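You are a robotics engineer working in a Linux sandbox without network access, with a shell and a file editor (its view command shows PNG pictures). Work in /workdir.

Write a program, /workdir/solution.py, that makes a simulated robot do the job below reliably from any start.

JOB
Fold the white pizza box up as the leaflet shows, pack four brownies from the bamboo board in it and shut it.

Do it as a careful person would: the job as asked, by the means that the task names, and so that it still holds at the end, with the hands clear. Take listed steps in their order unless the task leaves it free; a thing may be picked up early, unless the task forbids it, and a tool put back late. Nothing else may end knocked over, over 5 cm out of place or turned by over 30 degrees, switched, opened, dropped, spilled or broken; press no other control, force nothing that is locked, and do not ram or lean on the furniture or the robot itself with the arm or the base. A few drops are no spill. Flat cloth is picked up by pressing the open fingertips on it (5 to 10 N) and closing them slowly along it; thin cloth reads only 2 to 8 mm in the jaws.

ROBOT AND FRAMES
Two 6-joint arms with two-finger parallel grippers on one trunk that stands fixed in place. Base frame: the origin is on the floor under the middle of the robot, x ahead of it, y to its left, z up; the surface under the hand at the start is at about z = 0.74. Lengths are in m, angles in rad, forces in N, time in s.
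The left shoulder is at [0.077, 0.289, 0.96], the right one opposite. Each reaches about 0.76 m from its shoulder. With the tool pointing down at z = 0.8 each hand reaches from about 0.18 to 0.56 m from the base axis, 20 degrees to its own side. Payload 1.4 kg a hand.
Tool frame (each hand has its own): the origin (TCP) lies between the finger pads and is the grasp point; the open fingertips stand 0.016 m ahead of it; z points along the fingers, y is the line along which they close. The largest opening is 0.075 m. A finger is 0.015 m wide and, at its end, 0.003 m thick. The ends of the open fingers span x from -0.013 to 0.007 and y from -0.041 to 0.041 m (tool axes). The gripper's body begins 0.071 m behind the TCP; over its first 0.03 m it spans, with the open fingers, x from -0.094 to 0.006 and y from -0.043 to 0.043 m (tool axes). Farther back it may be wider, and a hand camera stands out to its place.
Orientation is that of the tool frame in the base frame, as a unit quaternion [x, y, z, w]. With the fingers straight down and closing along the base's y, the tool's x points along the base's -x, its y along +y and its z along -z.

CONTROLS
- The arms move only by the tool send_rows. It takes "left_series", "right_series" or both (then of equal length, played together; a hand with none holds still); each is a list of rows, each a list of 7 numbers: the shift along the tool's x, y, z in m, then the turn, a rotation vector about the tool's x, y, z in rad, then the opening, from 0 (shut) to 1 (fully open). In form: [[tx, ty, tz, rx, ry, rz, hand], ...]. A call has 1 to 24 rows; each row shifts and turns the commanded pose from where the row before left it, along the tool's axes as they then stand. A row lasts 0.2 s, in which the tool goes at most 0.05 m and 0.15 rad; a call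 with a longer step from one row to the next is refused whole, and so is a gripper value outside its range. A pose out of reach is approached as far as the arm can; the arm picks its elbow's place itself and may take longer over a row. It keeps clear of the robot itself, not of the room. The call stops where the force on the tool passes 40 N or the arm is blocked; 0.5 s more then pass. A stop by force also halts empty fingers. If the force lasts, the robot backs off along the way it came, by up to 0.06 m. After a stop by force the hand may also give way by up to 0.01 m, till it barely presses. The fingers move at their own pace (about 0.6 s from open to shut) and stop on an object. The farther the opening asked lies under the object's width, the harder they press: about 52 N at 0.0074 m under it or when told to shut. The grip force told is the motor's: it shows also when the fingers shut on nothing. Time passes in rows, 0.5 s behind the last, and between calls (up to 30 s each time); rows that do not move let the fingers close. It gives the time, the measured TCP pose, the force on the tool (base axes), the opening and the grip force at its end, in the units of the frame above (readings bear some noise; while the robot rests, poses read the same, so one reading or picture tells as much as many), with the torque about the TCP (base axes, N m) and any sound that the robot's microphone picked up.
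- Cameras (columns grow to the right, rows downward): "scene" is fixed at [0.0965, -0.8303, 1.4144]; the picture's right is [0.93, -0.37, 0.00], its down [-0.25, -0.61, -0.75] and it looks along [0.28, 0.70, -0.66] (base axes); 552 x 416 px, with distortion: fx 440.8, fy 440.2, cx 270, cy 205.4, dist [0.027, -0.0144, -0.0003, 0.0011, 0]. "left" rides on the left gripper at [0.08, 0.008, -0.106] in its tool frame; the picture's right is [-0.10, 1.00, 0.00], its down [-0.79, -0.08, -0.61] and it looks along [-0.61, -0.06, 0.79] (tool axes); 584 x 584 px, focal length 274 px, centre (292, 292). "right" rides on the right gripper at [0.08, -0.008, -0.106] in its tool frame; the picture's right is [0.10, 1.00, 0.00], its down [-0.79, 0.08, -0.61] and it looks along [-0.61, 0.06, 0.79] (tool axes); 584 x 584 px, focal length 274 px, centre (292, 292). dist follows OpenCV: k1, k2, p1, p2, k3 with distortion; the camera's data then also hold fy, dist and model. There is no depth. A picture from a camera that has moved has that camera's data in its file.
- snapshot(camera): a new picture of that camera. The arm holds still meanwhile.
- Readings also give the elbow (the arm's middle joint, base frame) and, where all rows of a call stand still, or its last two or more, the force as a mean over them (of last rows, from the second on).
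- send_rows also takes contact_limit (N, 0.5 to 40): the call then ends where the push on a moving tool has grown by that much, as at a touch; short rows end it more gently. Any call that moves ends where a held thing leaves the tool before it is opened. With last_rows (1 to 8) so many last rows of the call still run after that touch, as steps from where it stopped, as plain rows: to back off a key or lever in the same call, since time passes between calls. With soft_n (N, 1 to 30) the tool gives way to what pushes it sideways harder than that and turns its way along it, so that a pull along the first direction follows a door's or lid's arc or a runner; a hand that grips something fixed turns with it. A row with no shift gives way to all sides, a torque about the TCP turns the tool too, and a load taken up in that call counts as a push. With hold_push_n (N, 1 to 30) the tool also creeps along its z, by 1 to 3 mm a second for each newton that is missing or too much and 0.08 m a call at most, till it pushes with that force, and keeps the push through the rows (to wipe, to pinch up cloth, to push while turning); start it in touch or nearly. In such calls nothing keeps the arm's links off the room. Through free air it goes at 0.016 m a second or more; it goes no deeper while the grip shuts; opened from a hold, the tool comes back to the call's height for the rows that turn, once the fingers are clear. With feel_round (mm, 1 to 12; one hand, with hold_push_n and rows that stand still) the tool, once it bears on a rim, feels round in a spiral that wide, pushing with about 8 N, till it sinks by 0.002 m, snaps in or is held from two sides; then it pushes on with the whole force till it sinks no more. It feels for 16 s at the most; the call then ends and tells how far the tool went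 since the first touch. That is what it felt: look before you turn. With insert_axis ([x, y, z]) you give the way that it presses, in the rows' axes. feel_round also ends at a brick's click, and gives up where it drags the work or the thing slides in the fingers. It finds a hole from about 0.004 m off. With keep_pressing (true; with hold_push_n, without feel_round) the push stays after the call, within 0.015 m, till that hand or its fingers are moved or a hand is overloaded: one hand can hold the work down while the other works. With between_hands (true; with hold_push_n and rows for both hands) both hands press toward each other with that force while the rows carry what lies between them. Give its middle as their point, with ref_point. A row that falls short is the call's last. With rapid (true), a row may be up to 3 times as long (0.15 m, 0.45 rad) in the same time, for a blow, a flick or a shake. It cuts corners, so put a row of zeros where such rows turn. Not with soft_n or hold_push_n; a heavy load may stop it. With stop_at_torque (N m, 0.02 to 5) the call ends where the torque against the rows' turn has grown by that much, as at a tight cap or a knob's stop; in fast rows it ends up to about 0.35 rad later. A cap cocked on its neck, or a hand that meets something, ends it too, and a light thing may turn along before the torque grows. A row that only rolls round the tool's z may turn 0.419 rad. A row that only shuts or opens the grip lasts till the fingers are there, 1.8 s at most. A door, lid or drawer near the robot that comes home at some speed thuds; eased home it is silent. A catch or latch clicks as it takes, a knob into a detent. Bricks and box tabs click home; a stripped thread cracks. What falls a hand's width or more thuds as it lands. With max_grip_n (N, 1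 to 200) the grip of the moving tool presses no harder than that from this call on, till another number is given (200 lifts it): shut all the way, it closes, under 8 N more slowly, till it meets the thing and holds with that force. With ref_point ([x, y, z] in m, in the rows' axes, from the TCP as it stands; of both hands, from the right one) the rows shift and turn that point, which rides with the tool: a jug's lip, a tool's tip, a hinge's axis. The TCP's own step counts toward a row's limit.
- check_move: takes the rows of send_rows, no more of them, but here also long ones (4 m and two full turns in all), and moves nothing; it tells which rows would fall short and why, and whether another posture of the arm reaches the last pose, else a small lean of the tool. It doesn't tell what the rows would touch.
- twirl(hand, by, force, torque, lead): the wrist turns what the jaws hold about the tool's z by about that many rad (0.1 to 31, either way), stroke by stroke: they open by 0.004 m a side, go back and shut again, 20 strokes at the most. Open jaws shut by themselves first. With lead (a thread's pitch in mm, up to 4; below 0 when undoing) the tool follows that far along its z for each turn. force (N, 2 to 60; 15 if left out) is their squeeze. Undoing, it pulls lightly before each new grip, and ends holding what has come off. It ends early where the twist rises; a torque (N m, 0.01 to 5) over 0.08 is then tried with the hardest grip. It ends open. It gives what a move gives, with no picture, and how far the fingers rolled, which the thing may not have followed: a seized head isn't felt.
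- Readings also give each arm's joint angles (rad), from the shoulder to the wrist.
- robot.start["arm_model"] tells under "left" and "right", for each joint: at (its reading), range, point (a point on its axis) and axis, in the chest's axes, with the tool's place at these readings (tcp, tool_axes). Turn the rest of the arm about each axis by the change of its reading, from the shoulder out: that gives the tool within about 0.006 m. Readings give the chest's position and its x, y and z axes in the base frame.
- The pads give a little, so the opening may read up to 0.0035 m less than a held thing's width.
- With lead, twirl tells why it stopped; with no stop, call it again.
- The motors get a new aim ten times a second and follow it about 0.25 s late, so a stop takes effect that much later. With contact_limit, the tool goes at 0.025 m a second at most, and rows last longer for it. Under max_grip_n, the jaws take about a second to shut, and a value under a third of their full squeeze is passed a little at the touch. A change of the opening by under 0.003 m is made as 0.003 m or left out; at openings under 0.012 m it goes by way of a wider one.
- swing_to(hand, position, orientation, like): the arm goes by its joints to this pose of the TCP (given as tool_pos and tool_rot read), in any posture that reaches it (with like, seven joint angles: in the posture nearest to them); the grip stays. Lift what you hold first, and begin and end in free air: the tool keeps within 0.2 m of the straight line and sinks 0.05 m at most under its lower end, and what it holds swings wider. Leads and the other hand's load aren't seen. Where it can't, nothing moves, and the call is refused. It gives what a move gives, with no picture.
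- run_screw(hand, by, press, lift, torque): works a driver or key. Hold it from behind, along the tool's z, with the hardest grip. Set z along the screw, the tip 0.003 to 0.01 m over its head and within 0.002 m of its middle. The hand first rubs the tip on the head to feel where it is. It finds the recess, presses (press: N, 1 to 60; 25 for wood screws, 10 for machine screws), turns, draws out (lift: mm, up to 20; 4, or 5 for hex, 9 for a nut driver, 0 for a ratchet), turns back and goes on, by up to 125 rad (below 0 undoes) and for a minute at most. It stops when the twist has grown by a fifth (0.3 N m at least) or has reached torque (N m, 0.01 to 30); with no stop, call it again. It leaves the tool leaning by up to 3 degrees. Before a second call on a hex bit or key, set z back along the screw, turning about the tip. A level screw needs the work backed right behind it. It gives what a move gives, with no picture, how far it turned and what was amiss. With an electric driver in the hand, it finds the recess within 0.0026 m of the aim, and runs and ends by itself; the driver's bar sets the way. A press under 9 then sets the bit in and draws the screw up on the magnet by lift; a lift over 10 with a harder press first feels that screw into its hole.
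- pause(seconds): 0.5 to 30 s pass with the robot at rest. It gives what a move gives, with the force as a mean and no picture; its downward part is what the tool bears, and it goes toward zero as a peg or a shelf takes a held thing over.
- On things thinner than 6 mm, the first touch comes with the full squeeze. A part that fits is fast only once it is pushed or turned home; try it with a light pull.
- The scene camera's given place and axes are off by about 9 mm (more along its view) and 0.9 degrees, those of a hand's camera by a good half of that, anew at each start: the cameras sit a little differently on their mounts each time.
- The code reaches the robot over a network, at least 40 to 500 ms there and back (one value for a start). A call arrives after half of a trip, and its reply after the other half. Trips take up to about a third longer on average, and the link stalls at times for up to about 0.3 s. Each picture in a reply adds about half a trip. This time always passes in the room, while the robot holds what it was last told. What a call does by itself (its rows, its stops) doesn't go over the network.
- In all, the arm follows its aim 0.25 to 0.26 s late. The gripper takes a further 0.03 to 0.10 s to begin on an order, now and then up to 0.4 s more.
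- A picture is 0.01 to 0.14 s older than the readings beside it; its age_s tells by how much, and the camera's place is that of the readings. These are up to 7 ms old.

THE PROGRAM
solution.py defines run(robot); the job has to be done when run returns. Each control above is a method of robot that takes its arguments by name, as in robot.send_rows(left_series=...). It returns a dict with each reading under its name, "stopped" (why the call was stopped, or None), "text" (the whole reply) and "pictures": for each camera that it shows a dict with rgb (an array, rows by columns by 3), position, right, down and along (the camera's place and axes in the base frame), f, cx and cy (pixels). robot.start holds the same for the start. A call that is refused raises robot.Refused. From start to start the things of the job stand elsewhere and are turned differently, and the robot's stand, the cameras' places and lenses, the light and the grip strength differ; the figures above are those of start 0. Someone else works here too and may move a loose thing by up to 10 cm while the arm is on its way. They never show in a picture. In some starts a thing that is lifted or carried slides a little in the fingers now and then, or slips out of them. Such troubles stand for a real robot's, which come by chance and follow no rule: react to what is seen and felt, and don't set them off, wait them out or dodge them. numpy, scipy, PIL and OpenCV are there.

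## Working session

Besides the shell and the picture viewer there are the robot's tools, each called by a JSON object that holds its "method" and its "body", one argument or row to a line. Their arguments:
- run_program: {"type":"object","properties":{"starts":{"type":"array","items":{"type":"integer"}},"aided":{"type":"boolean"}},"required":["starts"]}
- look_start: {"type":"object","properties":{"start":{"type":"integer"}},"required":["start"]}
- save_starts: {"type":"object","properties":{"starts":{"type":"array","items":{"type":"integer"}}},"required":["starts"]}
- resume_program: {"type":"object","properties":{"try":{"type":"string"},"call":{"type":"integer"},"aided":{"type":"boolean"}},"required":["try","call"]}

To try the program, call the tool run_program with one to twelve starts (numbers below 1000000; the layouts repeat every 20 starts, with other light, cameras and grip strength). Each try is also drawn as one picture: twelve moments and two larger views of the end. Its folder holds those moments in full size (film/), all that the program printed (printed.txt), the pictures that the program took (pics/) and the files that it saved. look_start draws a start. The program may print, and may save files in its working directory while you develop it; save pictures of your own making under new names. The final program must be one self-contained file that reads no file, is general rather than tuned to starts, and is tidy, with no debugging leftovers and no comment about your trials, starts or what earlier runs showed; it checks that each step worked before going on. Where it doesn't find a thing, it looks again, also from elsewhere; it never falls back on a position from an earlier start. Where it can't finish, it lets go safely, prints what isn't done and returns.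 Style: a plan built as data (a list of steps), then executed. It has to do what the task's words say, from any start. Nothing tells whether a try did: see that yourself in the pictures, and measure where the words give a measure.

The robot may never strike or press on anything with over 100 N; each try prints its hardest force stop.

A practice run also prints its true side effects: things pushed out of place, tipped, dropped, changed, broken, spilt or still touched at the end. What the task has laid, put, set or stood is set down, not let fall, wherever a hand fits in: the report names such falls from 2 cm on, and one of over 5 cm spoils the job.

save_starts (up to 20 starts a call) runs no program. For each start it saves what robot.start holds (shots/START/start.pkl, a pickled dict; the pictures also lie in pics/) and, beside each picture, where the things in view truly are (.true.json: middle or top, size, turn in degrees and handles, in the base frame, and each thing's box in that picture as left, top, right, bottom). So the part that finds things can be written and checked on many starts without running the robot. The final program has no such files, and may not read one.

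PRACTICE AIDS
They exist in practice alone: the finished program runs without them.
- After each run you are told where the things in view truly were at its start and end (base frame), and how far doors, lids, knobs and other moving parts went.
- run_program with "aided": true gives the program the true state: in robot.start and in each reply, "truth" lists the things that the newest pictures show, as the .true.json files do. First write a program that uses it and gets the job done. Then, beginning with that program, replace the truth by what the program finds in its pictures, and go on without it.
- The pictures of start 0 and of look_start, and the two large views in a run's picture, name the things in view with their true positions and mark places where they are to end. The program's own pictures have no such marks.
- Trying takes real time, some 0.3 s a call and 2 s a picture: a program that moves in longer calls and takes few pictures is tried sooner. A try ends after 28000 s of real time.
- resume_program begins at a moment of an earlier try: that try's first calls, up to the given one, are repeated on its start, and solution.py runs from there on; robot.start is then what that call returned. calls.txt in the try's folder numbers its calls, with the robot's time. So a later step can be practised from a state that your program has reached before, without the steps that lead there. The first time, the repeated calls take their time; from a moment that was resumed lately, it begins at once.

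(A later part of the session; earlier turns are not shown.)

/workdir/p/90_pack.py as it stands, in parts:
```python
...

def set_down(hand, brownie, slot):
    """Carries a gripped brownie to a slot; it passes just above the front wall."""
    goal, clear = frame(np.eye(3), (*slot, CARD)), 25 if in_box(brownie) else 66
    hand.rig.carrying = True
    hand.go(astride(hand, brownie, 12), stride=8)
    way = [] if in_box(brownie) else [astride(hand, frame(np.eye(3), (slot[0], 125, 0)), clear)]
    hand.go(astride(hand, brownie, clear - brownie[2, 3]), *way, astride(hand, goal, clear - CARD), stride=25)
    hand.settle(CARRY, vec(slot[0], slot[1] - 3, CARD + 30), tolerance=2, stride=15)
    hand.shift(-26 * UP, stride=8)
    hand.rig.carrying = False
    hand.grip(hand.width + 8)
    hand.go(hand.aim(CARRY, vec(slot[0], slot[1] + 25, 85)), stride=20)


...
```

{"method": "run_program", "body": {
  "starts": [113,200,207,208,211,214,215,216],
  "aided": true
}}

```text
start 113: the program ran to its end; ended at 1543 s after 780 calls; force stops 0; side effects: none; picture: runs/072_start113/film.png
truly, at the start (base frame, m): white pizza box middle [0.401, -0.188, 0.741], turned -175.0 degrees; brownie middle [0.423, 0.169, 0.762], turned -96.0 degrees; white pizza box inside top [0.402, -0.19, 0.743], turned -175.0 degrees; brownie middle [0.335, 0.085, 0.762], turned -94.0 degrees; brownie middle [0.421, 0.083, 0.762], turned -89.0 degrees; brownie middle [0.338, 0.17, 0.762], turned -87.0 degrees; bamboo board middle [0.38, 0.127, 0.746], turned -91.0 degrees; white pizza box right side middle [0.291, -0.197, 0.741], turned to 0.0 degrees (shut 90.0, open 0.0); white pizza box front wall middle [0.392, -0.073, 0.741], turned to -0.0 degrees (shut 90.0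, open 0.0); white pizza box right front ear middle [0.282, -0.08, 0.741], turned to -0.0 degrees (shut 90.0, open 0.0); white pizza box wall top middle [0.39, -0.045, 0.741], turned to -0.0 degrees (shut 90.0, open 0.0); white pizza box inner wall middle [0.388, -0.018, 0.741], turned to 0.0 degrees (shut 90.0, open 0.0); white pizza box back wall middle [0.411, -0.303, 0.741], turned to -0.0 degrees (shut 90.0, open 0.0); white pizza box left side middle [0.512, -0.179, 0.741], turned to 0.0 degrees (shut 90.0, open 0.0); white pizza box right back ear middle [0.301, -0.312, 0.741], turned to 0.0 degrees (shut 90.0, open 0.0); white pizza box left front ear middle [0.502, -0.062, 0.741], turned to -0.0 degrees (shut 90.0, open 0.0)
truly, at the end (base frame, m): bamboo board middle [0.38, 0.127, 0.746], turned -91.0 degrees; white pizza box right back ear middle [0.315, -0.228, 0.766], turned to 91.5 degrees (shut 90.0, open 0.0); white pizza box back wall middle [0.375, -0.233, 0.766], turned to 88.8 degrees (shut 90.0, open 0.0); white pizza box wall top middle [0.375, -0.052, 0.79], turned to 74.3 degrees (shut 90.0, open 0.0); white pizza box front wall middle [0.375, -0.049, 0.766], turned to 89.7 degrees (shut 90.0, open 0.0); white pizza box lid middle [0.375, -0.147, 0.787], turned to 92.7 degrees (shut 90.0, open 0.0); white pizza box inner wall middle [0.375, -0.056, 0.768], turned to 104.5 degrees (shut 90.0, open 0.0); white pizza box right lid wing middle [0.292, -0.144, 0.769], turned to 87.8 degrees (shut 90.0, open 0.0); white pizza box right side middle [0.288, -0.141, 0.766], turned to 89.4 degrees (shut 90.0, open 0.0); white pizza box left lid wing middle [0.458, -0.144, 0.769], turned to 88.4 degrees (shut 90.0, open 0.0); white pizza box left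 side middle [0.462, -0.141, 0.766], turned to 89.4 degrees (shut 90.0, open 0.0)
truly, parts that move: white pizza box right side turns from 90 (shut) to 0 (open) degrees: 0 at the start, 0 to 112.4 on the way, 89.4 at the end; white pizza box front wall turns from 90 (shut) to 0 (open) degrees: -0 at the start, -0.4 to 106.3 on the way, 89.7 at the end; white pizza box right front ear turns from 90 (shut) to 0 (open) degrees: -0 at the start, -0 to 172 on the way, 90.1 at the end; white pizza box wall top turns from 90 (shut) to 0 (open) degrees: -0 at the start, -0 to 80.3 on the way, 74.3 at the end; white pizza box inner wall turns from 90 (shut) to 0 (open) degrees: 0 at the start, 0 to 150 on the way, 104.5 at the end; white pizza box back wall turns from 90 (shut) to 0 (open) degrees: -0 at the start, -0.3 to 90.6 on the way, 88.8 at the end; white pizza box left side turns from 90 (shut) to 0 (open) degrees: 0 at the start, 0 to 100.6 on the way, 89.4 at the end; white pizza box right back ear turns from 90 (shut) to 0 (open) degrees: 0 at the start, 0 to 172 on the way, 91.5 at the end

start 200: the program ran to its end; ended at 1296 s after 810 calls; force stops 0; side effects: none; picture: runs/072_start200/film.png
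truly, at the start (base frame, m): white pizza box middle [0.397, -0.187, 0.741], turned 178.0 degrees; brownie middle [0.341, 0.063, 0.762], turned -86.0 degrees; white pizza box inside top [0.397, -0.188, 0.743], turned 178.0 degrees; brownie middle [0.426, 0.071, 0.762], turned -81.0 degrees; brownie middle [0.417, 0.157, 0.762], turned -88.0 degrees; brownie middle [0.333, 0.148, 0.762], turned -79.0 degrees; bamboo board middle [0.38, 0.11, 0.746], turned -83.0 degrees; white pizza box right front ear middle [0.291, -0.065, 0.741], turned to -0.0 degrees (shut 90.0, open 0.0); white pizza box right side middle [0.286, -0.182, 0.741], turned to 0.0 degrees (shut 90.0, open 0.0); white pizza box front wall middle [0.402, -0.071, 0.741], turned to -0.0 degrees (shut 90.0, open 0.0); white pizza box wall top middle [0.403, -0.044, 0.741], turned to -0.0 degrees (shut 90.0, open 0.0); white pizza box inner wall middle [0.404, -0.017, 0.741], turned to 0.0 degrees (shut 90.0, open 0.0); white pizza box right back ear middle [0.282, -0.297, 0.741], turned to 0.0 degrees (shut 90.0, open 0.0); white pizza box left front ear middle [0.512, -0.074, 0.741], turned to -0.0 degrees (shut 90.0, open 0.0); white pizza box back wall middle [0.392, -0.302, 0.741], turned to -0.0 degrees (shut 90.0, open 0.0); white pizza box left side middle [0.507, -0.191, 0.741], turned to 0.0 degrees (shut 90.0, open 0.0)
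truly, at the end (base frame, m): bamboo board middle [0.38, 0.11, 0.746], turned -83.0 degrees; white pizza box right back ear middle [0.328, -0.231, 0.766], turned to 90.7 degrees (shut 90.0, open 0.0); white pizza box back wall middle [0.388, -0.233, 0.766], turned to 88.0 degrees (shut 90.0, open 0.0); white pizza box wall top middle [0.381, -0.053, 0.79], turned to 76.1 degrees (shut 90.0, open 0.0); white pizza box right lid wing middle [0.302, -0.148, 0.769], turned to 87.7 degrees (shut 90.0, open 0.0); white pizza box lid middle [0.385, -0.148, 0.788], turned to 92.9 degrees (shut 90.0, open 0.0); white pizza box front wall middle [0.381, -0.049, 0.766], turned to 89.6 degrees (shut 90.0, open 0.0); white pizza box right side middle [0.298, -0.145, 0.766], turned to 89.3 degrees (shut 90.0, open 0.0); white pizza box inner wall middle [0.381, -0.056, 0.767], turned to 102.8 degrees (shut 90.0, open 0.0); white pizza box lid flap middle [0.381, -0.061, 0.767], turned to 87.0 degrees (shut 90.0, open 0.0); white pizza box left lid wing middle [0.467, -0.141, 0.769], turned to 88.8 degrees (shut 90.0, open 0.0); white pizza box left side middle [0.471, -0.138, 0.766], turned to 89.3 degrees (shut 90.0, open 0.0)
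truly, parts that move: white pizza box right front ear turns from 90 (shut) to 0 (open) degrees: -0 at the start, -0.1 to 172 on the way, 90.8 at the end; white pizza box right side turns from 90 (shut) to 0 (open) degrees: 0 at the start, 0 to 103.5 on the way, 89.3 at the end; white pizza box front wall turns from 90 (shut) to 0 (open) degrees: -0 at the start, -0.1 to 106.3 on the way, 89.6 at the end; white pizza box wall top turns from 90 (shut) to 0 (open) degrees: -0 at the start, -0.5 to 82.7 on the way, 76.1 at the end; white pizza box inner wall turns from 90 (shut) to 0 (open) degrees: 0 at the start, 0 to 153.3 on the way, 102.8 at the end; white pizza box right back ear turns from 90 (shut) to 0 (open) degrees: 0 at the start, 0 to 172 on the way, 90.7 at the end; white pizza box left front ear turns from 90 (shut) to 0 (open) degrees: -0 at the start, -0 to 172 on the way, 90.8 at the end; white pizza box back wall turns from 90 (shut) to 0 (open) degrees: -0 at the start, -1.3 to 90.5 on the way, 88 at the end

start 207: the program ran to its end; ended at 1693 s after 869 calls; force stops 0; side effects: brownie broken; brownie broken; picture: runs/072_start207/film.png
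truly, at the start (base frame, m): white pizza box middle [0.381, -0.199, 0.741], turned 174.0 degrees; brownie middle [0.335, 0.166, 0.762], turned -81.0 degrees; white pizza box inside top [0.38, -0.201, 0.743], turned 174.0 degrees; brownie middle [0.427, 0.087, 0.762], turned -83.0 degrees; brownie middle [0.341, 0.081, 0.762], turned -88.0 degrees; brownie middle [0.42, 0.173, 0.762], turned -90.0 degrees; white pizza box right front ear middle [0.282, -0.072, 0.741], turned to -0.0 degrees (shut 90.0, open 0.0); bamboo board middle [0.381, 0.127, 0.746], turned -85.0 degrees; white pizza box front wall middle [0.392, -0.084, 0.741], turned to -0.0 degrees (shut 90.0, open 0.0); white pizza box wall top middle [0.395, -0.057, 0.741], turned to -0.0 degrees (shut 90.0, open 0.0); white pizza box inner wall middle [0.397, -0.03, 0.741], turned to 0.0 degrees (shut 90.0, open 0.0); white pizza box right side middle [0.27, -0.189, 0.741], turned to 0.0 degrees (shut 90.0, open 0.0); white pizza box left front ear middle [0.502, -0.093, 0.741], turned to -0.0 degrees (shut 90.0, open 0.0); white pizza box left side middle [0.491, -0.21, 0.741], turned to 0.0 degrees (shut 90.0, open 0.0); white pizza box right back ear middle [0.259, -0.303, 0.741], turned to 0.0 degrees (shut 90.0, open 0.0); white pizza box back wall middle [0.369, -0.315, 0.741], turned to -0.0 degrees (shut 90.0, open 0.0)
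truly, at the end (base frame, m): bamboo board middle [0.381, 0.127, 0.746], turned -85.0 degrees; white pizza box right back ear middle [0.322, -0.227, 0.766], turned to 90.5 degrees (shut 90.0, open 0.0); white pizza box back wall middle [0.382, -0.23, 0.766], turned to 87.8 degrees (shut 90.0, open 0.0); white pizza box wall top middle [0.377, -0.049, 0.791], turned to 72.8 degrees (shut 90.0, open 0.0); white pizza box front wall middle [0.377, -0.046, 0.766], turned to 89.7 degrees (shut 90.0, open 0.0); white pizza box lid middle [0.38, -0.144, 0.788], turned to 93.0 degrees (shut 90.0, open 0.0); white pizza box inner wall middle [0.378, -0.053, 0.768], turned to 105.9 degrees (shut 90.0, open 0.0); white pizza box right lid wing middle [0.298, -0.144, 0.77], turned to 89.4 degrees (shut 90.0, open 0.0); white pizza box lid flap middle [0.378, -0.057, 0.768], turned to 86.9 degrees (shut 90.0, open 0.0); white pizza box right side middle [0.293, -0.14, 0.766], turned to 89.3 degrees (shut 90.0, open 0.0); white pizza box left lid wing middle [0.462, -0.139, 0.77], turned to 88.4 degrees (shut 90.0, open 0.0); white pizza box left side middle [0.467, -0.135, 0.766], turned to 89.3 degrees (shut 90.0, open 0.0)
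truly, parts that move: white pizza box right front ear turns from 90 (shut) to 0 (open) degrees: -0 at the start, -0 to 172 on the way, 90.5 at the end; white pizza box front wall turns from 90 (shut) to 0 (open) degrees: -0 at the start, -0.1 to 110.6 on the way, 89.7 at the end; white pizza box wall top turns from 90 (shut) to 0 (open) degrees: -0 at the start, -0.1 to 81.4 on the way, 72.8 at the end; white pizza box inner wall turns from 90 (shut) to 0 (open) degrees: 0 at the start, -0.1 to 149.4 on the way, 105.9 at the end; white pizza box right side turns from 90 (shut) to 0 (open) degrees: 0 at the start, 0 to 103.3 on the way, 89.3 at the end; white pizza box left front ear turns from 90 (shut) to 0 (open) degrees: -0 at the start, -0 to 172 on the way, 90.5 at the end; white pizza box left side turns from 90 (shut) to 0 (open) degrees: 0 at the start, 0 to 104.2 on the way, 89.3 at the end; white pizza box right back ear turns from 90 (shut) to 0 (open) degrees: 0 at the start, 0 to 172 on the way, 90.5 at the end

start 208: the program ran to its end; ended at 1301 s after 800 calls; force stops 0; side effects: brownie broken; picture: runs/072_start208/film.png
truly, at the start (base frame, m): white pizza box middle [0.376, -0.173, 0.741], turned -176.0 degrees; brownie middle [0.345, 0.077, 0.762], turned -82.0 degrees; white pizza box inside top [0.376, -0.175, 0.743], turned -176.0 degrees; brownie middle [0.415, 0.176, 0.762], turned -84.0 degrees; brownie middle [0.331, 0.161, 0.762], turned -75.0 degrees; brownie middle [0.43, 0.091, 0.762], turned -77.0 degrees; bamboo board middle [0.381, 0.126, 0.746], turned -79.0 degrees; white pizza box right side middle [0.266, -0.181, 0.741], turned to 0.0 degrees (shut 90.0, open 0.0); white pizza box front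 wall middle [0.368, -0.058, 0.741], turned to -0.0 degrees (shut 90.0, open 0.0); white pizza box right front ear middle [0.258, -0.064, 0.741], turned to -0.0 degrees (shut 90.0, open 0.0); white pizza box wall top middle [0.366, -0.031, 0.741], turned to -0.0 degrees (shut 90.0, open 0.0); white pizza box inner wall middle [0.364, -0.004, 0.741], turned to 0.0 degrees (shut 90.0, open 0.0); white pizza box left side middle [0.487, -0.166, 0.741], turned to 0.0 degrees (shut 90.0, open 0.0); white pizza box right back ear middle [0.274, -0.296, 0.741], turned to 0.0 degrees (shut 90.0, open 0.0); white pizza box left front ear middle [0.478, -0.048, 0.741], turned to -0.0 degrees (shut 90.0, open 0.0); white pizza box back wall middle [0.384, -0.289, 0.741], turned to -0.0 degrees (shut 90.0, open 0.0)
truly, at the end (base frame, m): bamboo board middle [0.381, 0.126, 0.746], turned -79.0 degrees; white pizza box right back ear middle [0.322, -0.229, 0.766], turned to 91.9 degrees (shut 90.0, open 0.0); white pizza box back wall middle [0.382, -0.232, 0.766], turned to 88.8 degrees (shut 90.0, open 0.0); white pizza box wall top middle [0.376, -0.052, 0.791], turned to 73.5 degrees (shut 90.0, open 0.0); white pizza box front wall middle [0.376, -0.048, 0.766], turned to 89.7 degrees (shut 90.0, open 0.0); white pizza box lid middle [0.379, -0.146, 0.788], turned to 91.9 degrees (shut 90.0, open 0.0); white pizza box right lid wing middle [0.297, -0.146, 0.77], turned to 90.0 degrees (shut 90.0, open 0.0); white pizza box inner wall middle [0.377, -0.055, 0.768], turned to 105.3 degrees (shut 90.0, open 0.0); white pizza box right side middle [0.292, -0.143, 0.766], turned to 89.2 degrees (shut 90.0, open 0.0); white pizza box left lid wing middle [0.462, -0.14, 0.77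], turned to 87.7 degrees (shut 90.0, open 0.0); white pizza box left side middle [0.466, -0.137, 0.766], turned to 89.2 degrees (shut 90.0, open 0.0)
truly, parts that move: white pizza box right side turns from 90 (shut) to 0 (open) degrees: 0 at the start, 0 to 102.6 on the way, 89.2 at the end; white pizza box front wall turns from 90 (shut) to 0 (open) degrees: -0 at the start, -0.1 to 110.5 on the way, 89.7 at the end; white pizza box right front ear turns from 90 (shut) to 0 (open) degrees: -0 at the start, -0 to 172 on the way, 90.7 at the end; white pizza box wall top turns from 90 (shut) to 0 (open) degrees: -0 at the start, -0 to 80.7 on the way, 73.5 at the end; white pizza box inner wall turns from 90 (shut) to 0 (open) degrees: 0 at the start, -0.1 to 149.9 on the way, 105.3 at the end; white pizza box left side turns from 90 (shut) to 0 (open) degrees: 0 at the start, 0 to 104 on the way, 89.2 at the end; white pizza box right back ear turns from 90 (shut) to 0 (open) degrees: 0 at the start, 0 to 172 on the way, 91.9 at the end; white pizza box left front ear turns from 90 (shut) to 0 (open) degrees: -0 at the start, -0 to 172 on the way, 90.7 at the end

start 211: the program ran to its end; ended at 1006 s after 507 calls; force stops 4, the hardest at 48 N; side effects: none; picture: runs/072_start211/film.png
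truly, at the start (base frame, m): white pizza box middle [0.388, -0.208, 0.741], turned -176.0 degrees; brownie middle [0.431, 0.174, 0.762], turned -89.0 degrees; white pizza box inside top [0.388, -0.21, 0.743], turned -176.0 degrees; brownie middle [0.354, 0.081, 0.762], turned -87.0 degrees; brownie middle [0.347, 0.166, 0.762], turned -80.0 degrees; brownie middle [0.44, 0.089, 0.762], turned -82.0 degrees; bamboo board middle [0.393, 0.128, 0.746], turned -84.0 degrees; white pizza box right front ear middle [0.269, -0.099, 0.741], turned to -0.0 degrees (shut 90.0, open 0.0); white pizza box right side middle [0.278, -0.216, 0.741], turned to 0.0 degrees (shut 90.0, open 0.0); white pizza box front wall middle [0.379, -0.092, 0.741], turned to -0.0 degrees (shut 90.0, open 0.0); white pizza box wall top middle [0.377, -0.065, 0.741], turned to -0.0 degrees (shut 90.0, open 0.0); white pizza box inner wall middle [0.375, -0.038, 0.741], turned to 0.0 degrees (shut 90.0, open 0.0); white pizza box right back ear middle [0.287, -0.331, 0.741], turned to 0.0 degrees (shut 90.0, open 0.0); white pizza box left front ear middle [0.489, -0.082, 0.741], turned to -0.0 degrees (shut 90.0, open 0.0); white pizza box back wall middle [0.397, -0.323, 0.741], turned to -0.0 degrees (shut 90.0, open 0.0); white pizza box left side middle [0.498, -0.199, 0.741], turned to 0.0 degrees (shut 90.0, open 0.0)
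truly, at the end (base frame, m): white pizza box middle [0.385, -0.171, 0.742], turned -177.0 degrees; brownie middle [0.431, 0.174, 0.762], turned -89.0 degrees; white pizza box inside top [0.385, -0.173, 0.743], turned -177.0 degrees; brownie middle [0.354, 0.081, 0.762], turned -87.0 degrees; brownie middle [0.347, 0.166, 0.762], turned -80.0 degrees; brownie middle [0.44, 0.089, 0.762], turned -82.0 degrees; white pizza box right back ear middle [0.311, -0.26, 0.777], turned to 99.5 degrees (shut 90.0, open 0.0); bamboo board middle [0.393, 0.128, 0.746], turned -84.0 degrees; white pizza box right lid wing middle [0.298, -0.406, 0.742], turned to 0.3 degrees (shut 90.0, open 0.0); white pizza box lid middle [0.399, -0.397, 0.741], turned to 0.0 degrees (shut 90.0, open 0.0); white pizza box back wall middle [0.392, -0.287, 0.741], turned to -0.0 degrees (shut 90.0, open 0.0); white pizza box left back ear middle [0.469, -0.255, 0.777], turned to 90.2 degrees (shut 90.0, open 0.0); white pizza box right side middle [0.284, -0.177, 0.761], turned to 53.1 degrees (shut 90.0, open 0.0); white pizza box lid flap middle [0.405, -0.503, 0.742], turned to 0.0 degrees (shut 90.0, open 0.0); white pizza box wall top middle [0.378, -0.049, 0.782], turned to 8.2 degrees (shut 90.0, open 0.0); white pizza box inner wall middle [0.379, -0.064, 0.802], turned to 75.5 degrees (shut 90.0, open 0.0)
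truly, parts that move: white pizza box right front ear turns from 90 (shut) to 0 (open) degrees: -0 at the start, -0 to 172 on the way, 92.9 at the end; white pizza box right side turns from 90 (shut) to 0 (open) degrees: 0 at the start, 0 to 103.6 on the way, 53.1 at the end; white pizza box front wall turns from 90 (shut) to 0 (open) degrees: -0 at the start, -0.1 to 106.8 on the way, 52.1 at the end; white pizza box wall top turns from 90 (shut) to 0 (open) degrees: -0 at the start, -0 to 19.9 on the way, 8.2 at the end; white pizza box inner wall turns from 90 (shut) to 0 (open) degrees: 0 at the start, 0 to 150.1 on the way, 75.5 at the end; white pizza box right back ear turns from 90 (shut) to 0 (open) degrees: 0 at the start, 0 to 172 on the way, 99.5 at the end; white pizza box left front ear turns from 90 (shut) to 0 (open) degrees: -0 at the start, -0 to 172 on the way, 87.1 at the end; white pizza box back wall turns from 90 (shut) to 0 (open) degrees: -0 at the start, -0.6 to 1.4 on the way, -0 at the end

start 214: the program ran to its end; ended at 1300 s after 796 calls; force stops 0; side effects: none; picture: runs/072_start214/film.png
truly, at the start (base frame, m): white pizza box middle [0.381, -0.18, 0.741], turned -174.0 degrees; brownie middle [0.35, 0.156, 0.762], turned -83.0 degrees; white pizza box inside top [0.381, -0.181, 0.743], turned -174.0 degrees; brownie middle [0.352, 0.071, 0.762], turned -90.0 degrees; brownie middle [0.438, 0.074, 0.762], turned -85.0 degrees; brownie middle [0.434, 0.16, 0.762], turned -92.0 degrees; white pizza box right front ear middle [0.258, -0.075, 0.741], turned to -0.0 degrees (shut 90.0, open 0.0); white pizza box right side middle [0.271, -0.192, 0.741], turned to 0.0 degrees (shut 90.0, open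 0.0); white pizza box front wall middle [0.368, -0.065, 0.741], turned to -0.0 degrees (shut 90.0, open 0.0); white pizza box wall top middle [0.365, -0.037, 0.741], turned to -0.0 degrees (shut 90.0, open 0.0); white pizza box inner wall middle [0.362, -0.011, 0.741], turned to 0.0 degrees (shut 90.0, open 0.0); bamboo board middle [0.394, 0.115, 0.746], turned -87.0 degrees; white pizza box left front ear middle [0.478, -0.051, 0.741], turned to -0.0 degrees (shut 90.0, open 0.0); white pizza box right back ear middle [0.284, -0.307, 0.741], turned to 0.0 degrees (shut 90.0, open 0.0); white pizza box left side middle [0.491, -0.167, 0.741], turned to 0.0 degrees (shut 90.0, open 0.0); white pizza box back wall middle [0.394, -0.295, 0.741], turned to -0.0 degrees (shut 90.0, open 0.0)
truly, at the end (base frame, m): bamboo board middle [0.394, 0.115, 0.746], turned -87.0 degrees; white pizza box right back ear middle [0.327, -0.228, 0.766], turned to 91.5 degrees (shut 90.0, open 0.0); white pizza box back wall middle [0.387, -0.231, 0.766], turned to 88.6 degrees (shut 90.0, open 0.0); white pizza box wall top middle [0.381, -0.05, 0.791], turned to 72.9 degrees (shut 90.0, open 0.0); white pizza box front wall middle [0.381, -0.047, 0.766], turned to 89.7 degrees (shut 90.0, open 0.0); white pizza box lid middle [0.384, -0.145, 0.786], turned to 93.6 degrees (shut 90.0, open 0.0); white pizza box right lid wing middle [0.303, -0.144, 0.767], turned to 92.7 degrees (shut 90.0, open 0.0); white pizza box inner wall middle [0.381, -0.054, 0.768], turned to 105.9 degrees (shut 90.0, open 0.0); white pizza box right side middle [0.297, -0.141, 0.766], turned to 89.5 degrees (shut 90.0, open 0.0); white pizza box left lid wing middle [0.467, -0.14, 0.767], turned to 87.8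 degrees (shut 90.0, open 0.0); white pizza box left side middle [0.471, -0.136, 0.766], turned to 89.5 degrees (shut 90.0, open 0.0)
truly, parts that move: white pizza box right front ear turns from 90 (shut) to 0 (open) degrees: -0 at the start, -0 to 172 on the way, 90.6 at the end; white pizza box right side turns from 90 (shut) to 0 (open) degrees: 0 at the start, 0 to 104.2 on the way, 89.5 at the end; white pizza box front wall turns from 90 (shut) to 0 (open) degrees: -0 at the start, -0.1 to 108.3 on the way, 89.7 at the end; white pizza box wall top turns from 90 (shut) to 0 (open) degrees: -0 at the start, -0 to 79.9 on the way, 72.9 at the end; white pizza box inner wall turns from 90 (shut) to 0 (open) degrees: 0 at the start, 0 to 150.8 on the way, 105.9 at the end; white pizza box left front ear turns from 90 (shut) to 0 (open) degrees: -0 at the start, -0 to 172 on the way, 90.6 at the end; white pizza box right back ear turns from 90 (shut) to 0 (open) degrees: 0 at the start, 0 to 172 on the way, 91.5 at the end; white pizza box left side turns from 90 (shut) to 0 (open) degrees: 0 at the start, 0 to 110 on the way, 89.5 at the end

start 215: the program ran to its end; ended at 1296 s after 787 calls; force stops 0; side effects: none; picture: runs/072_start215/film.png
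truly, at the start (base frame, m): white pizza box middle [0.387, -0.203, 0.741], turned 179.0 degrees; brownie middle [0.426, 0.182, 0.762], turned -86.0 degrees; white pizza box inside top [0.387, -0.205, 0.743], turned 179.0 degrees; brownie middle [0.353, 0.086, 0.762], turned -84.0 degrees; brownie middle [0.342, 0.17, 0.762], turned -77.0 degrees; brownie middle [0.438, 0.097, 0.762], turned -79.0 degrees; bamboo board middle [0.39, 0.134, 0.746], turned -81.0 degrees; white pizza box right side middle [0.276, -0.202, 0.741], turned to 0.0 degrees (shut 90.0, open 0.0); white pizza box front wall middle [0.389, -0.087, 0.741], turned to -0.0 degrees (shut 90.0, open 0.0); white pizza box right front ear middle [0.278, -0.084, 0.741], turned to -0.0 degrees (shut 90.0, open 0.0); white pizza box wall top middle [0.389, -0.06, 0.741], turned to -0.0 degrees (shut 90.0, open 0.0); white pizza box back wall middle [0.386, -0.319, 0.741], turned to -0.0 degrees (shut 90.0, open 0.0); white pizza box left side middle [0.498, -0.204, 0.741], turned to 0.0 degrees (shut 90.0, open 0.0); white pizza box right back ear middle [0.275, -0.317, 0.741], turned to 0.0 degrees (shut 90.0, open 0.0); white pizza box inner wall middle [0.389, -0.033, 0.741], turned to 0.0 degrees (shut 90.0, open 0.0); white pizza box left front ear middle [0.499, -0.087, 0.741], turned to -0.0 degrees (shut 90.0, open 0.0)
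truly, at the end (base frame, m): bamboo board middle [0.39, 0.134, 0.746], turned -81.0 degrees; white pizza box right back ear middle [0.323, -0.222, 0.766], turned to 91.7 degrees (shut 90.0, open 0.0); white pizza box back wall middle [0.382, -0.226, 0.766], turned to 88.8 degrees (shut 90.0, open 0.0); white pizza box wall top middle [0.381, -0.045, 0.79], turned to 74.8 degrees (shut 90.0, open 0.0); white pizza box front wall middle [0.381, -0.042, 0.766], turned to 89.6 degrees (shut 90.0, open 0.0); white pizza box inner wall middle [0.381, -0.049, 0.768], turned to 104.0 degrees (shut 90.0, open 0.0); white pizza box lid middle [0.382, -0.14, 0.787], turned to 92.7 degrees (shut 90.0, open 0.0); white pizza box right lid wing middle [0.299, -0.138, 0.768], turned to 88.7 degrees (shut 90.0, open 0.0); white pizza box right side middle [0.295, -0.134, 0.766], turned to 89.4 degrees (shut 90.0, open 0.0); white pizza box left lid wing middle [0.464, -0.137, 0.768], turned to 87.8 degrees (shut 90.0, open 0.0); white pizza box left side middle [0.468, -0.133, 0.766], turned to 89.4 degrees (shut 90.0, open 0.0)
truly, parts that move: white pizza box right side turns from 90 (shut) to 0 (open) degrees: 0 at the start, 0 to 103.5 on the way, 89.4 at the end; white pizza box front wall turns from 90 (shut) to 0 (open) degrees: -0 at the start, -0.1 to 106.9 on the way, 89.6 at the end; white pizza box right front ear turns from 90 (shut) to 0 (open) degrees: -0 at the start, -0 to 172 on the way, 90.7 at the end; white pizza box wall top turns from 90 (shut) to 0 (open) degrees: -0 at the start, -0 to 83 on the way, 74.8 at the end; white pizza box back wall turns from 90 (shut) to 0 (open) degrees: -0 at the start, -0.9 to 90.6 on the way, 88.8 at the end; white pizza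 box left side turns from 90 (shut) to 0 (open) degrees: 0 at the start, 0 to 104.7 on the way, 89.4 at the end; white pizza box right back ear turns from 90 (shut) to 0 (open) degrees: 0 at the start, 0 to 172 on the way, 91.7 at the end; white pizza box inner wall turns from 90 (shut) to 0 (open) degrees: 0 at the start, -0.1 to 153 on the way, 104 at the end

start 216: the program ran to its end; ended at 1130 s after 520 calls; force stops 4, the hardest at 47 N; side effects: none; picture: runs/072_start216/film.png
truly, at the start (base frame, m): white pizza box middle [0.379, -0.194, 0.741], turned 174.0 degrees; brownie middle [0.336, 0.085, 0.762], turned -95.0 degrees; white pizza box inside top [0.378, -0.196, 0.743], turned 174.0 degrees; brownie middle [0.422, 0.08, 0.762], turned -90.0 degrees; brownie middle [0.426, 0.166, 0.762], turned -97.0 degrees; brownie middle [0.341, 0.17, 0.762], turned -88.0 degrees; white pizza box right side middle [0.269, -0.183, 0.741], turned to 0.0 degrees (shut 90.0, open 0.0); white pizza box right front ear middle [0.281, -0.066, 0.741], turned to -0.0 degrees (shut 90.0, open 0.0); bamboo board middle [0.382, 0.125, 0.746], turned -92.0 degrees; white pizza box right back ear middle [0.257, -0.297, 0.741], turned to 0.0 degrees (shut 90.0, open 0.0); white pizza box front wall middle [0.391, -0.079, 0.741], turned to -0.0 degrees (shut 90.0, open 0.0); white pizza box back wall middle [0.367, -0.309, 0.741], turned to -0.0 degrees (shut 90.0, open 0.0); white pizza box wall top middle [0.394, -0.052, 0.741], turned to -0.0 degrees (shut 90.0, open 0.0); white pizza box inner wall middle [0.396, -0.025, 0.741], turned to 0.0 degrees (shut 90.0, open 0.0); white pizza box left side middle [0.489, -0.206, 0.741], turned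 to 0.0 degrees (shut 90.0, open 0.0); white pizza box left front ear middle [0.501, -0.089, 0.741], turned to -0.0 degrees (shut 90.0, open 0.0)
truly, at the end (base frame, m): white pizza box middle [0.383, -0.161, 0.742], turned -175.0 degrees; brownie middle [0.336, 0.085, 0.762], turned -95.0 degrees; white pizza box inside top [0.384, -0.163, 0.743], turned -175.0 degrees; brownie middle [0.422, 0.08, 0.762], turned -90.0 degrees; brownie middle [0.426, 0.166, 0.762], turned -97.0 degrees; brownie middle [0.341, 0.17, 0.762], turned -88.0 degrees; white pizza box right back ear middle [0.313, -0.252, 0.777], turned to 98.3 degrees (shut 90.0, open 0.0); bamboo board middle [0.382, 0.125, 0.746], turned -92.0 degrees; white pizza box right lid wing middle [0.304, -0.399, 0.742], turned to 0.0 degrees (shut 90.0, open 0.0); white pizza box lid middle [0.404, -0.387, 0.741], turned to -0.0 degrees (shut 90.0, open 0.0); white pizza box back wall middle [0.394, -0.277, 0.742], turned to 0.0 degrees (shut 90.0, open 0.0); white pizza box wall top middle [0.372, -0.04, 0.784], turned to 7.1 degrees (shut 90.0, open 0.0); white pizza box inner wall middle [0.374, -0.056, 0.803], turned to 75.6 degrees (shut 90.0, open 0.0); white pizza box right side middle [0.283, -0.17, 0.761], turned to 54.6 degrees (shut 90.0, open 0.0); white pizza box left back ear middle [0.47, -0.241, 0.777], turned to 92.0 degrees (shut 90.0, open 0.0); white pizza box lid flap middle [0.413, -0.492, 0.742], turned to 0.0 degrees (shut 90.0, open 0.0)
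truly, parts that move: white pizza box right side turns from 90 (shut) to 0 (open) degrees: 0 at the start, 0 to 103.6 on the way, 54.6 at the end; white pizza box right front ear turns from 90 (shut) to 0 (open) degrees: -0 at the start, -0 to 172 on the way, 94.1 at the end; white pizza box right back ear turns from 90 (shut) to 0 (open) degrees: 0 at the start, 0 to 172 on the way, 98.3 at the end; white pizza box front wall turns from 90 (shut) to 0 (open) degrees: -0 at the start, -1.1 to 109.8 on the way, 54.3 at the end; white pizza box back wall turns from 90 (shut) to 0 (open) degrees: -0 at the start, -1 to 0.8 on the way, 0 at the end; white pizza box wall top turns from 90 (shut) to 0 (open) degrees: -0 at the start, -0 to 18.5 on the way, 7.1 at the end; white pizza box inner wall turns from 90 (shut) to 0 (open) degrees: 0 at the start, -0.2 to 151.9 on the way, 75.6 at the end; white pizza box left side turns from 90 (shut) to 0 (open) degrees: 0 at the start, 0 to 105.3 on the way, 53.8 at the end
```

```bash
cd /workdir; grep -H PRINT runs/072_*/log.txt | cut -c10-150; ./lg 072_start211 "== lock_front" | head -32
```

```text
start207/log.txt:PRINT Could not pack: the brownie has slipped from the fingers.
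start211/log.txt:PRINT Could not lock_front: stopped in row 5 (left hand): the force on the tool passed its limit at 46 N (the readings are f
start211/log.txt:PRINT Could not lock_front: stopped in row 5 (left hand): the force on the tool passed its limit at 44 N (the readings are f
start211/log.txt:PRINT Could not lock_front: stopped in row 5 (left hand): the force on the tool passed its limit at 45 N (the readings are f
start211/log.txt:PRINT Could not lock_front: stopped in row 5 (left hand): the force on the tool passed its limit at 48 N (the readings are f
start216/log.txt:PRINT Could not lock_front: stopped in row 5 (left hand): the force on the tool passed its limit at 47 N (the readings are f
start216/log.txt:PRINT Could not lock_front: stopped in row 5 (left hand): the force on the tool passed its limit at 46 N (the readings are f
start216/log.txt:PRINT Could not lock_front: stopped in row 4 (left hand): the force on the tool passed its limit at 43 N (the readings are f
start216/log.txt:PRINT Could not lock_front: stopped in row 5 (left hand): the force on the tool passed its limit at 47 N (the readings are f
== lock_front @353 t649
356 look L 141/147 s0 d(-1,-1,0) Ff~95/92 Nb~97/100 rim~16/3 in~53/61
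357 hold_near L(-82,28,6) e(0,3,0) F(-2,3,0) w50 g0
358 hold_near L(-81,21,9) e(4,-4,4) r(-1,-1,0) F(2,-4,3) w21 g2 | N=65 fr=51 box=(410,-216)-2
359 grip:hold_near L(-79,19,10) e(6,-6,5) r(-1,-2,0) F(1,-4,4) w2 g48 | N=89 Ff=91 box=(404,-215)-1
360 drag L(-80,23,26) e(1,1,0) F(1,-3,0) w2 g23 | N=87 bk=-1 box=(392,-163)-1
361 lock_fron L(-79,18,9) e(6,-7,6) r(-2,-2,0) F(0,0,14) w2 g23 | N=88 bk=0 box=(391,-161)-1
363 look R 155/160 s2 d(3,-3,0) Nb~97/100 rim~15/3 in~51/61
364 press_bac R(82,-90,70) e(0,0,5) F(-1,1,2) w60 g0 | F=49 Fb=91
365 press_bac R(45,-89,49) e(5,1,7) r(1,-2,0) F(2,0,15) w60 g1 | F=92 Fb=89
366 press_bac R(2,-90,46) e(2,0,4) r(1,-4,2) F(-3,-2,29) w60 g0 | Fb=87
367 release_n L(-76,25,8) e(0,0,1) F(-1,0,-1) w24 g1 | N=72 Fb=88
368 release_n L(-77,25,86) e(0,0,-2) F(-1,-1,-1) w24 g0 | N=53
370 look L 106/163 s1 d(3,1,0) N~88/53 Nb~96/100 rim~14/3 in~52/61
371 roll_inne L(-30,130,43) e(0,2,0) F(-1,2,1) w75 g0
372 roll_inne L(-31,94,49) e(-1,1,0) F(-1,7,2) w75 g1 | Nf=110 fr=91 rim=4
373 roll_inne L(-33,87,42) e(-3,-6,2) r(-2,0,-1) F(1,2,0) w75 g1 | Fb=90 box=(389,-163)1
374 roll_inne L(-36,83,46) e(-6,-10,6) r(-3,1,-1) F(0,2,-1) w52 g1 | Fb=92 fr=90 bk=1 box=(387,-166)2t1
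375 roll_inne L(-36,84,48) e(-6,-9,8) r(-3,2,-1) F(-2,9,10) w45 g0 | N=56 Nf=120 Fb=93 fr=91 rim=12 in=64 bk=0 box=(386,-167)3
376 roll_inne L(-35,80,58) e(-5,-13,19) r(-4,1,-1) F(-4,9,28) w42 g0 | N=57 Nf=124 rim=17 in=62
 ! row 5 (left hand): the force on the tool passed its limit at 46 N (the readings are from after the stop)
377 roll_inne L(-35,69,60) e(-5,-24,38) r(-6,2,-1) F(-3,4,14) w31 g0 | F=91 N=58 Ff=121 Nf=128 Fb=91 fr=92 rim=10 in=71 box=(387,-
PRINT Could not lock_front: row 5 (left hand): the force on the tool passed its limit at 46 N (the readings are from after the sto
380 grip:let_go L(-33,53,62) e(2,-2,-4) F(0,-2,6) w40 g0 | Ff=112 Fb=93 fr=91 rim=9 in=73 box=(387,-172)3
381 let_go L(-54,61,139) e(-19,5,73) r(1,0,0) F(-1,1,-1) w40 g0 | F=92 N=53 Ff=92 Nf=93 fr=52 rim=6 in=76
386 grip:let_go R(-1,-65,45) e(1,2,2) r(1,0,0) F(1,-1,0) w73 g0 | F=82 Fb=94 box=(390,-172)4
387 let_go R(-3,-101,118) e(-1,-34,75) F(0,1,-1) w73 g0 | F=54 Fb=90
391 look L 132/148 s1 d(-4,-15,4) Nb~96/100 fr~49/52 rim~28/6 in~53/76
395 look L 139/139 s0 d(2,2,0) Nb~95/100 rim~29/6 in~55/76
396 hold_near L(-81,25,7) e(0,0,2) F(-1,0,1) w50 g0
397 hold_near L(-85,23,7) e(0,-2,2) F(-1,-1,2) w24 g1 | N=61 box=(402,-174)3
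398 grip:hold_near L(-82,23,7) e(3,-2,2) r(-1,-1,0) F(-2,2,2) w13 g2 | N=75 box=(400,-173)3
```

```bash
cd /workdir; for s in 207 208 200; do echo "#### $s"; ./lg 072_start$s "== pack 1" "look|^==" | grep -E "pick_up|set_down|PRINT" | sed -E 's/ e\([^)]*\)//; s/ r\([^)]*\)//; s/\|.*//; s/set_down/sd/; s/pick_up/pu/' | tr '\n' ';' ; echo; done
```

```text
#### 207
695 pu L(-35,217,17) F(1,0,1) w62 g0;697 pu L(-34,217,17) F(-2,1,0) w43 g2;698 sd L(-34,218,27) F(1,0,-1) w43 g2;701 sd L(32,97,73) F(0,0,1) w43 g0;PRINT Could not pack: the brownie has slipped from the fingers.;722 pu L(32,135,5) F(-1,0,1) w62 g0;723 pu L(33,135,5) F(1,-2,1) w44 g14;724 sd L(30,136,16) F(1,-1,0) w43 g2;725 sd L(26,-17,66) F(-4,5,-2) w43 g2;729 sd L(33,-22,12) F(-1,1,1) w43 g2;730 grip:sd L(32,-22,10) F(0,0,1) w51 g0;731 sd L(32,8,82) F(-1,0,-1) w51 g0;744 pu L(56,225,17) F(0,0,1) w62 g0;746 pu L(56,225,17) F(2,-2,0) w43 g6;747 sd L(55,223,26) F(1,0,-2) w43 g6;748 sd L(-34,-21,71) F(-2,3,0) w43 g6;751 sd L(-31,-20,7) F(-1,0,3) w43 g6;752 grip:sd L(-30,-20,5) F(-2,2,0) w51 g0;753 sd L(-30,5,84) F(2,-3,-1) w51 g0;768 pu L(-41,301,17) F(0,0,2) w62 g0;770 pu L(-39,303,17) F(0,0,-1) w43 g2;771 sd L(-39,303,28) F(0,-1,-1) w43 g2;772 sd L(31,39,72) F(-3,2,0) w43 g2;775 sd L(32,39,8) F(-1,2,2) w43 g2;776 grip:sd L(32,39,6) F(1,0,1) w51 g0;777 sd L(31,66,84) F(-1,-1,0) w51 g0;792 pu L(47,307,18) F(1,0,1) w62 g0;794 pu L(47,307,18) F(-2,0,2) w44 g5;795 sd L(45,307,28) F(0,0,-1) w43 g5;796 sd L(-31,40,71) F(1,-2,-1) w43 g4;798 sd L(-31,39,8) F(-1,1,0) w43 g4;799 grip:sd L(-31,39,8) F(-1,2,1) w51 g0;800 sd L(-31,66,86) F(1,-1,-2) w51 g0;
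#### 208
654 pu L(-31,214,17) F(2,-1,1) w62 g0;656 pu L(-32,215,16) F(-3,2,5) w42 g6;657 sd L(-32,215,27) F(1,0,-3) w42 g6;658 sd L(27,-18,68) F(-4,5,0) w42 g6;660 sd L(32,-22,10) F(0,0,4) w42 g6;661 grip:sd L(29,-19,5) F(-4,4,0) w50 g0;662 sd L(33,6,84) F(2,-2,0) w50 g0;675 pu L(55,230,18) F(0,0,1) w62 g0;677 pu L(55,230,18) F(0,0,1) w43 g1;678 sd L(54,229,27) F(0,0,-1) w43 g2;679 sd L(-34,-20,71) F(-3,3,-1) w43 g1;682 sd L(-32,-21,9) F(-1,2,2) w43 g3;683 grip:sd L(-32,-21,8) F(0,-1,0) w51 g0;684 sd L(-31,6,84) F(2,-3,-1) w51 g0;699 pu L(-42,301,18) F(0,-1,1) w62 g0;701 pu L(-43,301,18) F(0,0,0) w43 g5;702 sd L(-44,301,28) F(1,-1,-2) w43 g5;703 sd L(31,41,70) F(-3,3,-1) w43 g5;705 sd L(33,40,9) F(-1,0,2) w43 g5;706 grip:sd L(33,39,8) F(0,0,0) w51 g0;707 sd L(33,67,84) F(2,0,-1) w51 g0;722 pu L(40,313,18) F(0,0,1) w62 g0;724 pu L(40,313,18) F(0,0,3) w42 g6;725 sd L(39,312,28) F(2,0,-2) w42 g6;726 sd L(-34,39,71) F(-2,3,-1) w42 g6;728 sd L(-33,39,8) F(-1,0,3) w42 g6;729 grip:sd L(-32,39,7) F(-1,1,0) w50 g0;730 sd L(-32,66,84) F(2,-3,-1) w50 g0;
#### 200
669 pu L(-39,206,18) F(-1,0,0) w62 g0;671 pu L(-39,206,17) F(-2,2,3) w43 g6;672 sd L(-39,205,28) F(0,0,-3) w43 g5;673 sd L(31,-16,68) F(-3,5,-1) w43 g6 ;675 sd L(31,-21,9) F(-2,2,2) w43 g6;676 grip:sd L(31,-20,9) F(0,1,1) w51 g0;677 sd L(31,5,82) F(0,2,-1) w51 g0;690 pu L(49,213,17) F(-1,0,2) w62 g0;691 pu L(49,213,16) F(-1,0,4) w43 g6;692 sd L(48,213,27) F(-1,1,-1) w43 g5;693 sd L(-34,-19,69) F(-2,3,0) w43 g5;696 sd L(-31,-21,8) F(0,0,1) w43 g5;697 grip:sd L(-31,-21,7) F(-1,1,0) w51 g0;698 sd L(-31,8,83) F(-1,2,-1) w51 g0;712 pu L(-42,292,17) F(0,0,2) w62 g0;713 pu L(-42,292,17) F(0,1,-1) w43 g5;714 sd L(-42,292,28) F(0,1,-2) w43 g6;715 sd L(28,39,69) F(-3,3,1) w43 g6;718 sd L(32,40,9) F(-3,2,5) w43 g6;719 grip:sd L(34,39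,9) F(0,1,1) w51 g0;720 sd L(31,67,84) F(2,-1,-2) w51 g0;735 pu L(42,295,17) F(0,0,1) w62 g0;736 pu L(42,295,17) F(1,0,1) w43 g5;737 sd L(40,297,26) F(0,-1,-2) w43 g6;738 sd L(-31,39,70) F(-2,2,-1) w43 g5;740 sd L(-32,38,7) F(1,-1,3) w43 g5;741 grip:sd L(-32,38,8) F(0,0,0) w51 g0;742 sd L(-33,67,81) F(1,-1,-1) w51 g0;
```

```bash
cd /workdir; for d in runs/071_start* runs/072_start*; do echo "${d:5}: $(grep -B0 -E 'press_bac|release_n' $d/log.txt | awk '/press_bac/{c++} c>=2&&c<=3' | head -4 | sed -E 's/^[0-9]+ (press_bac|release_n) //; s/ w[0-9]+ g[0-9-]+//; s/ e\([^)]*\)//; s/L\(.*\|//; s/box=.*//; s/-0/0/g; s/ +/ /g' | tr '\n' ';')"; done; ./lg 072_start216 "== lock_front" | sed -n 2,15p
```

```text
071_start101: R(41,-91,46) r(0,1,-1) F(2,0,14) | F=92 N=90 Fb=90 Nb=92;R(1,-88,48) r(1,0,-1) F(-1,0,30) | N=91 Fb=89 Nb=91; ; N=92 Nb=90;
071_start102: R(40,-91,45) r(1,2,-2) F(4,0,13) | F=92 N=91 Fb=87 Nb=96;R(0,-87,47) r(2,2,-2) F(3,0,32) | N=92 Nb=94; ; ;
071_start103: R(40,-88,45) r(1,1,-1) F(3,-1,14) | F=92 Fb=91 Nb=94;R(-2,-84,47) r(2,1,0) F(-2,1,32) | N=91 Nb=92; N=92 Fb=90 Nb=91; Fb=91;
071_start106: R(43,-89,47) r(1,0,-1) F(4,-1,12) | F=92 N=89 Fb=91 Nb=93;R(1,-87,48) r(2,0,0) F(0,0,30) | N=90 Fb=90 Nb=92; N=91 Nb=91; ;
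071_start110: R(44,-89,48) r(1,-1,-1) F(3,0,14) | F=92 N=89 Fb=87 Nb=92;R(4,-88,48) r(2,-2,0) F(3,0,30) | N=90 Fb=86 Nb=89; N=91; ;
071_start113: R(43,-88,48) r(2,-1,-1) F(2,0,15) | F=92 Fb=92 Nb=99;R(1,-86,48) r(3,-1,0) F(-1,0,30) | N=91 Fb=91 Nb=97; Nb=96; ;
072_start113: R(42,-87,48) r(2,-1,0) F(1,1,16) | F=92 Fb=92;R(1,-85,49) r(3,-1,0) F(-2,0,31) | N=91 Fb=91 Nb=92; N=92 Nb=91; ;
072_start200: R(43,-89,47) r(2,0,-2) F(4,-1,14) | F=92 N=90 Fb=91 Nb=92;R(3,-86,49) r(2,-1,-1) F(3,-1,32) | Fb=90 Nb=91; N=91 Nb=90; N=92 Fb=91;
072_start207: R(44,-91,48) r(1,0,-2) F(4,0,14) | F=92 N=89 Fb=88 Nb=94;R(2,-88,48) r(1,-1,-1) F(1,0,29) | N=90 Fb=87 Nb=92; N=91; Nb=91;
072_start208: R(45,-88,49) r(2,-1,-1) F(2,0,15) | F=92 Fb=92;R(4,-87,48) r(2,-3,1) F(-1,-1,31) | Fb=90 Nb=88; N=90; ;
072_start211: R(45,-89,49) r(1,-2,0) F(2,0,15) | F=92 Fb=89;R(2,-90,46) r(1,-4,2) F(-3,-2,29) | Fb=87; N=72 Fb=88; N=53;
072_start214: R(44,-89,49) r(2,-1,0) F(2,0,16) | F=92 Fb=91;R(2,-89,48) r(2,-2,1) F(-2,0,30) | Fb=89 Nb=88; Nb=87; ;
072_start215: R(44,-87,48) r(1,-1,-1) F(2,1,15) | F=92 Fb=89 Nb=91;R(3,-87,45) r(1,-3,1) F(-1,-1,30) | N=89 Fb=86 Nb=86; ; ;
072_start216: R(43,-87,48) r(2,-1,0) F(1,0,16) | F=92 Fb=93;R(3,-86,47) r(2,-2,1) F(0,-2,30) | N=91 Fb=92 Nb=96; ; ;
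369 look L 139/151 s0 d(-1,0,0) rim~18/0 in~50/63
370 hold_near L(-80,23,8) e(2,-2,3) F(1,0,0) w50 g0
371 hold_near L(-85,22,7) e(0,-3,2) F(0,1,1) w21 g2 | N=64 box=(407,-208)-1
372 grip:hold_near L(-84,25,6) e(1,0,1) r(1,0,0) F(-3,5,0) w2 g41 | N=89 Ff=91 fr=53 box=(400,-207)0
373 drag L(-82,20,23) e(4,-7,2) r(-1,-1,0) F(1,-2,0) w2 g23 | N=88 box=(383,-157)0
374 lock_fron L(-85,26,7) e(0,1,4) F(-2,4,14) w2 g23 | N=89
376 look R 195/198 s0 d(0,1,0) rim~16/0 in~48/63
377 press_bac R(81,-87,70) e(-1,3,5) r(1,0,0) F(0,0,3) w60 g0 | F=50 Fb=95
378 press_bac R(43,-87,48) e(4,3,6) r(2,-1,0) F(1,0,16) w61 g0 | F=92 Fb=93
379 press_bac R(3,-86,47) e(3,4,5) r(2,-2,1) F(0,-2,30) w60 g0 | N=91 Fb=92 Nb=96
380 release_n L(-75,24,7) e(1,-1,0) F(-1,-1,0) w24 g0
381 release_n L(-75,24,86) e(2,-1,-1) F(0,0,-2) w24 g0
383 look L 154/179 s1 d(2,2,0) F~88/92 Nb~93/96 rim~15/0 in~49/63
384 roll_inne L(-30,126,45) e(0,0,1) F(-1,2,0) w75 g0 | Fb=93 Nb=97
```

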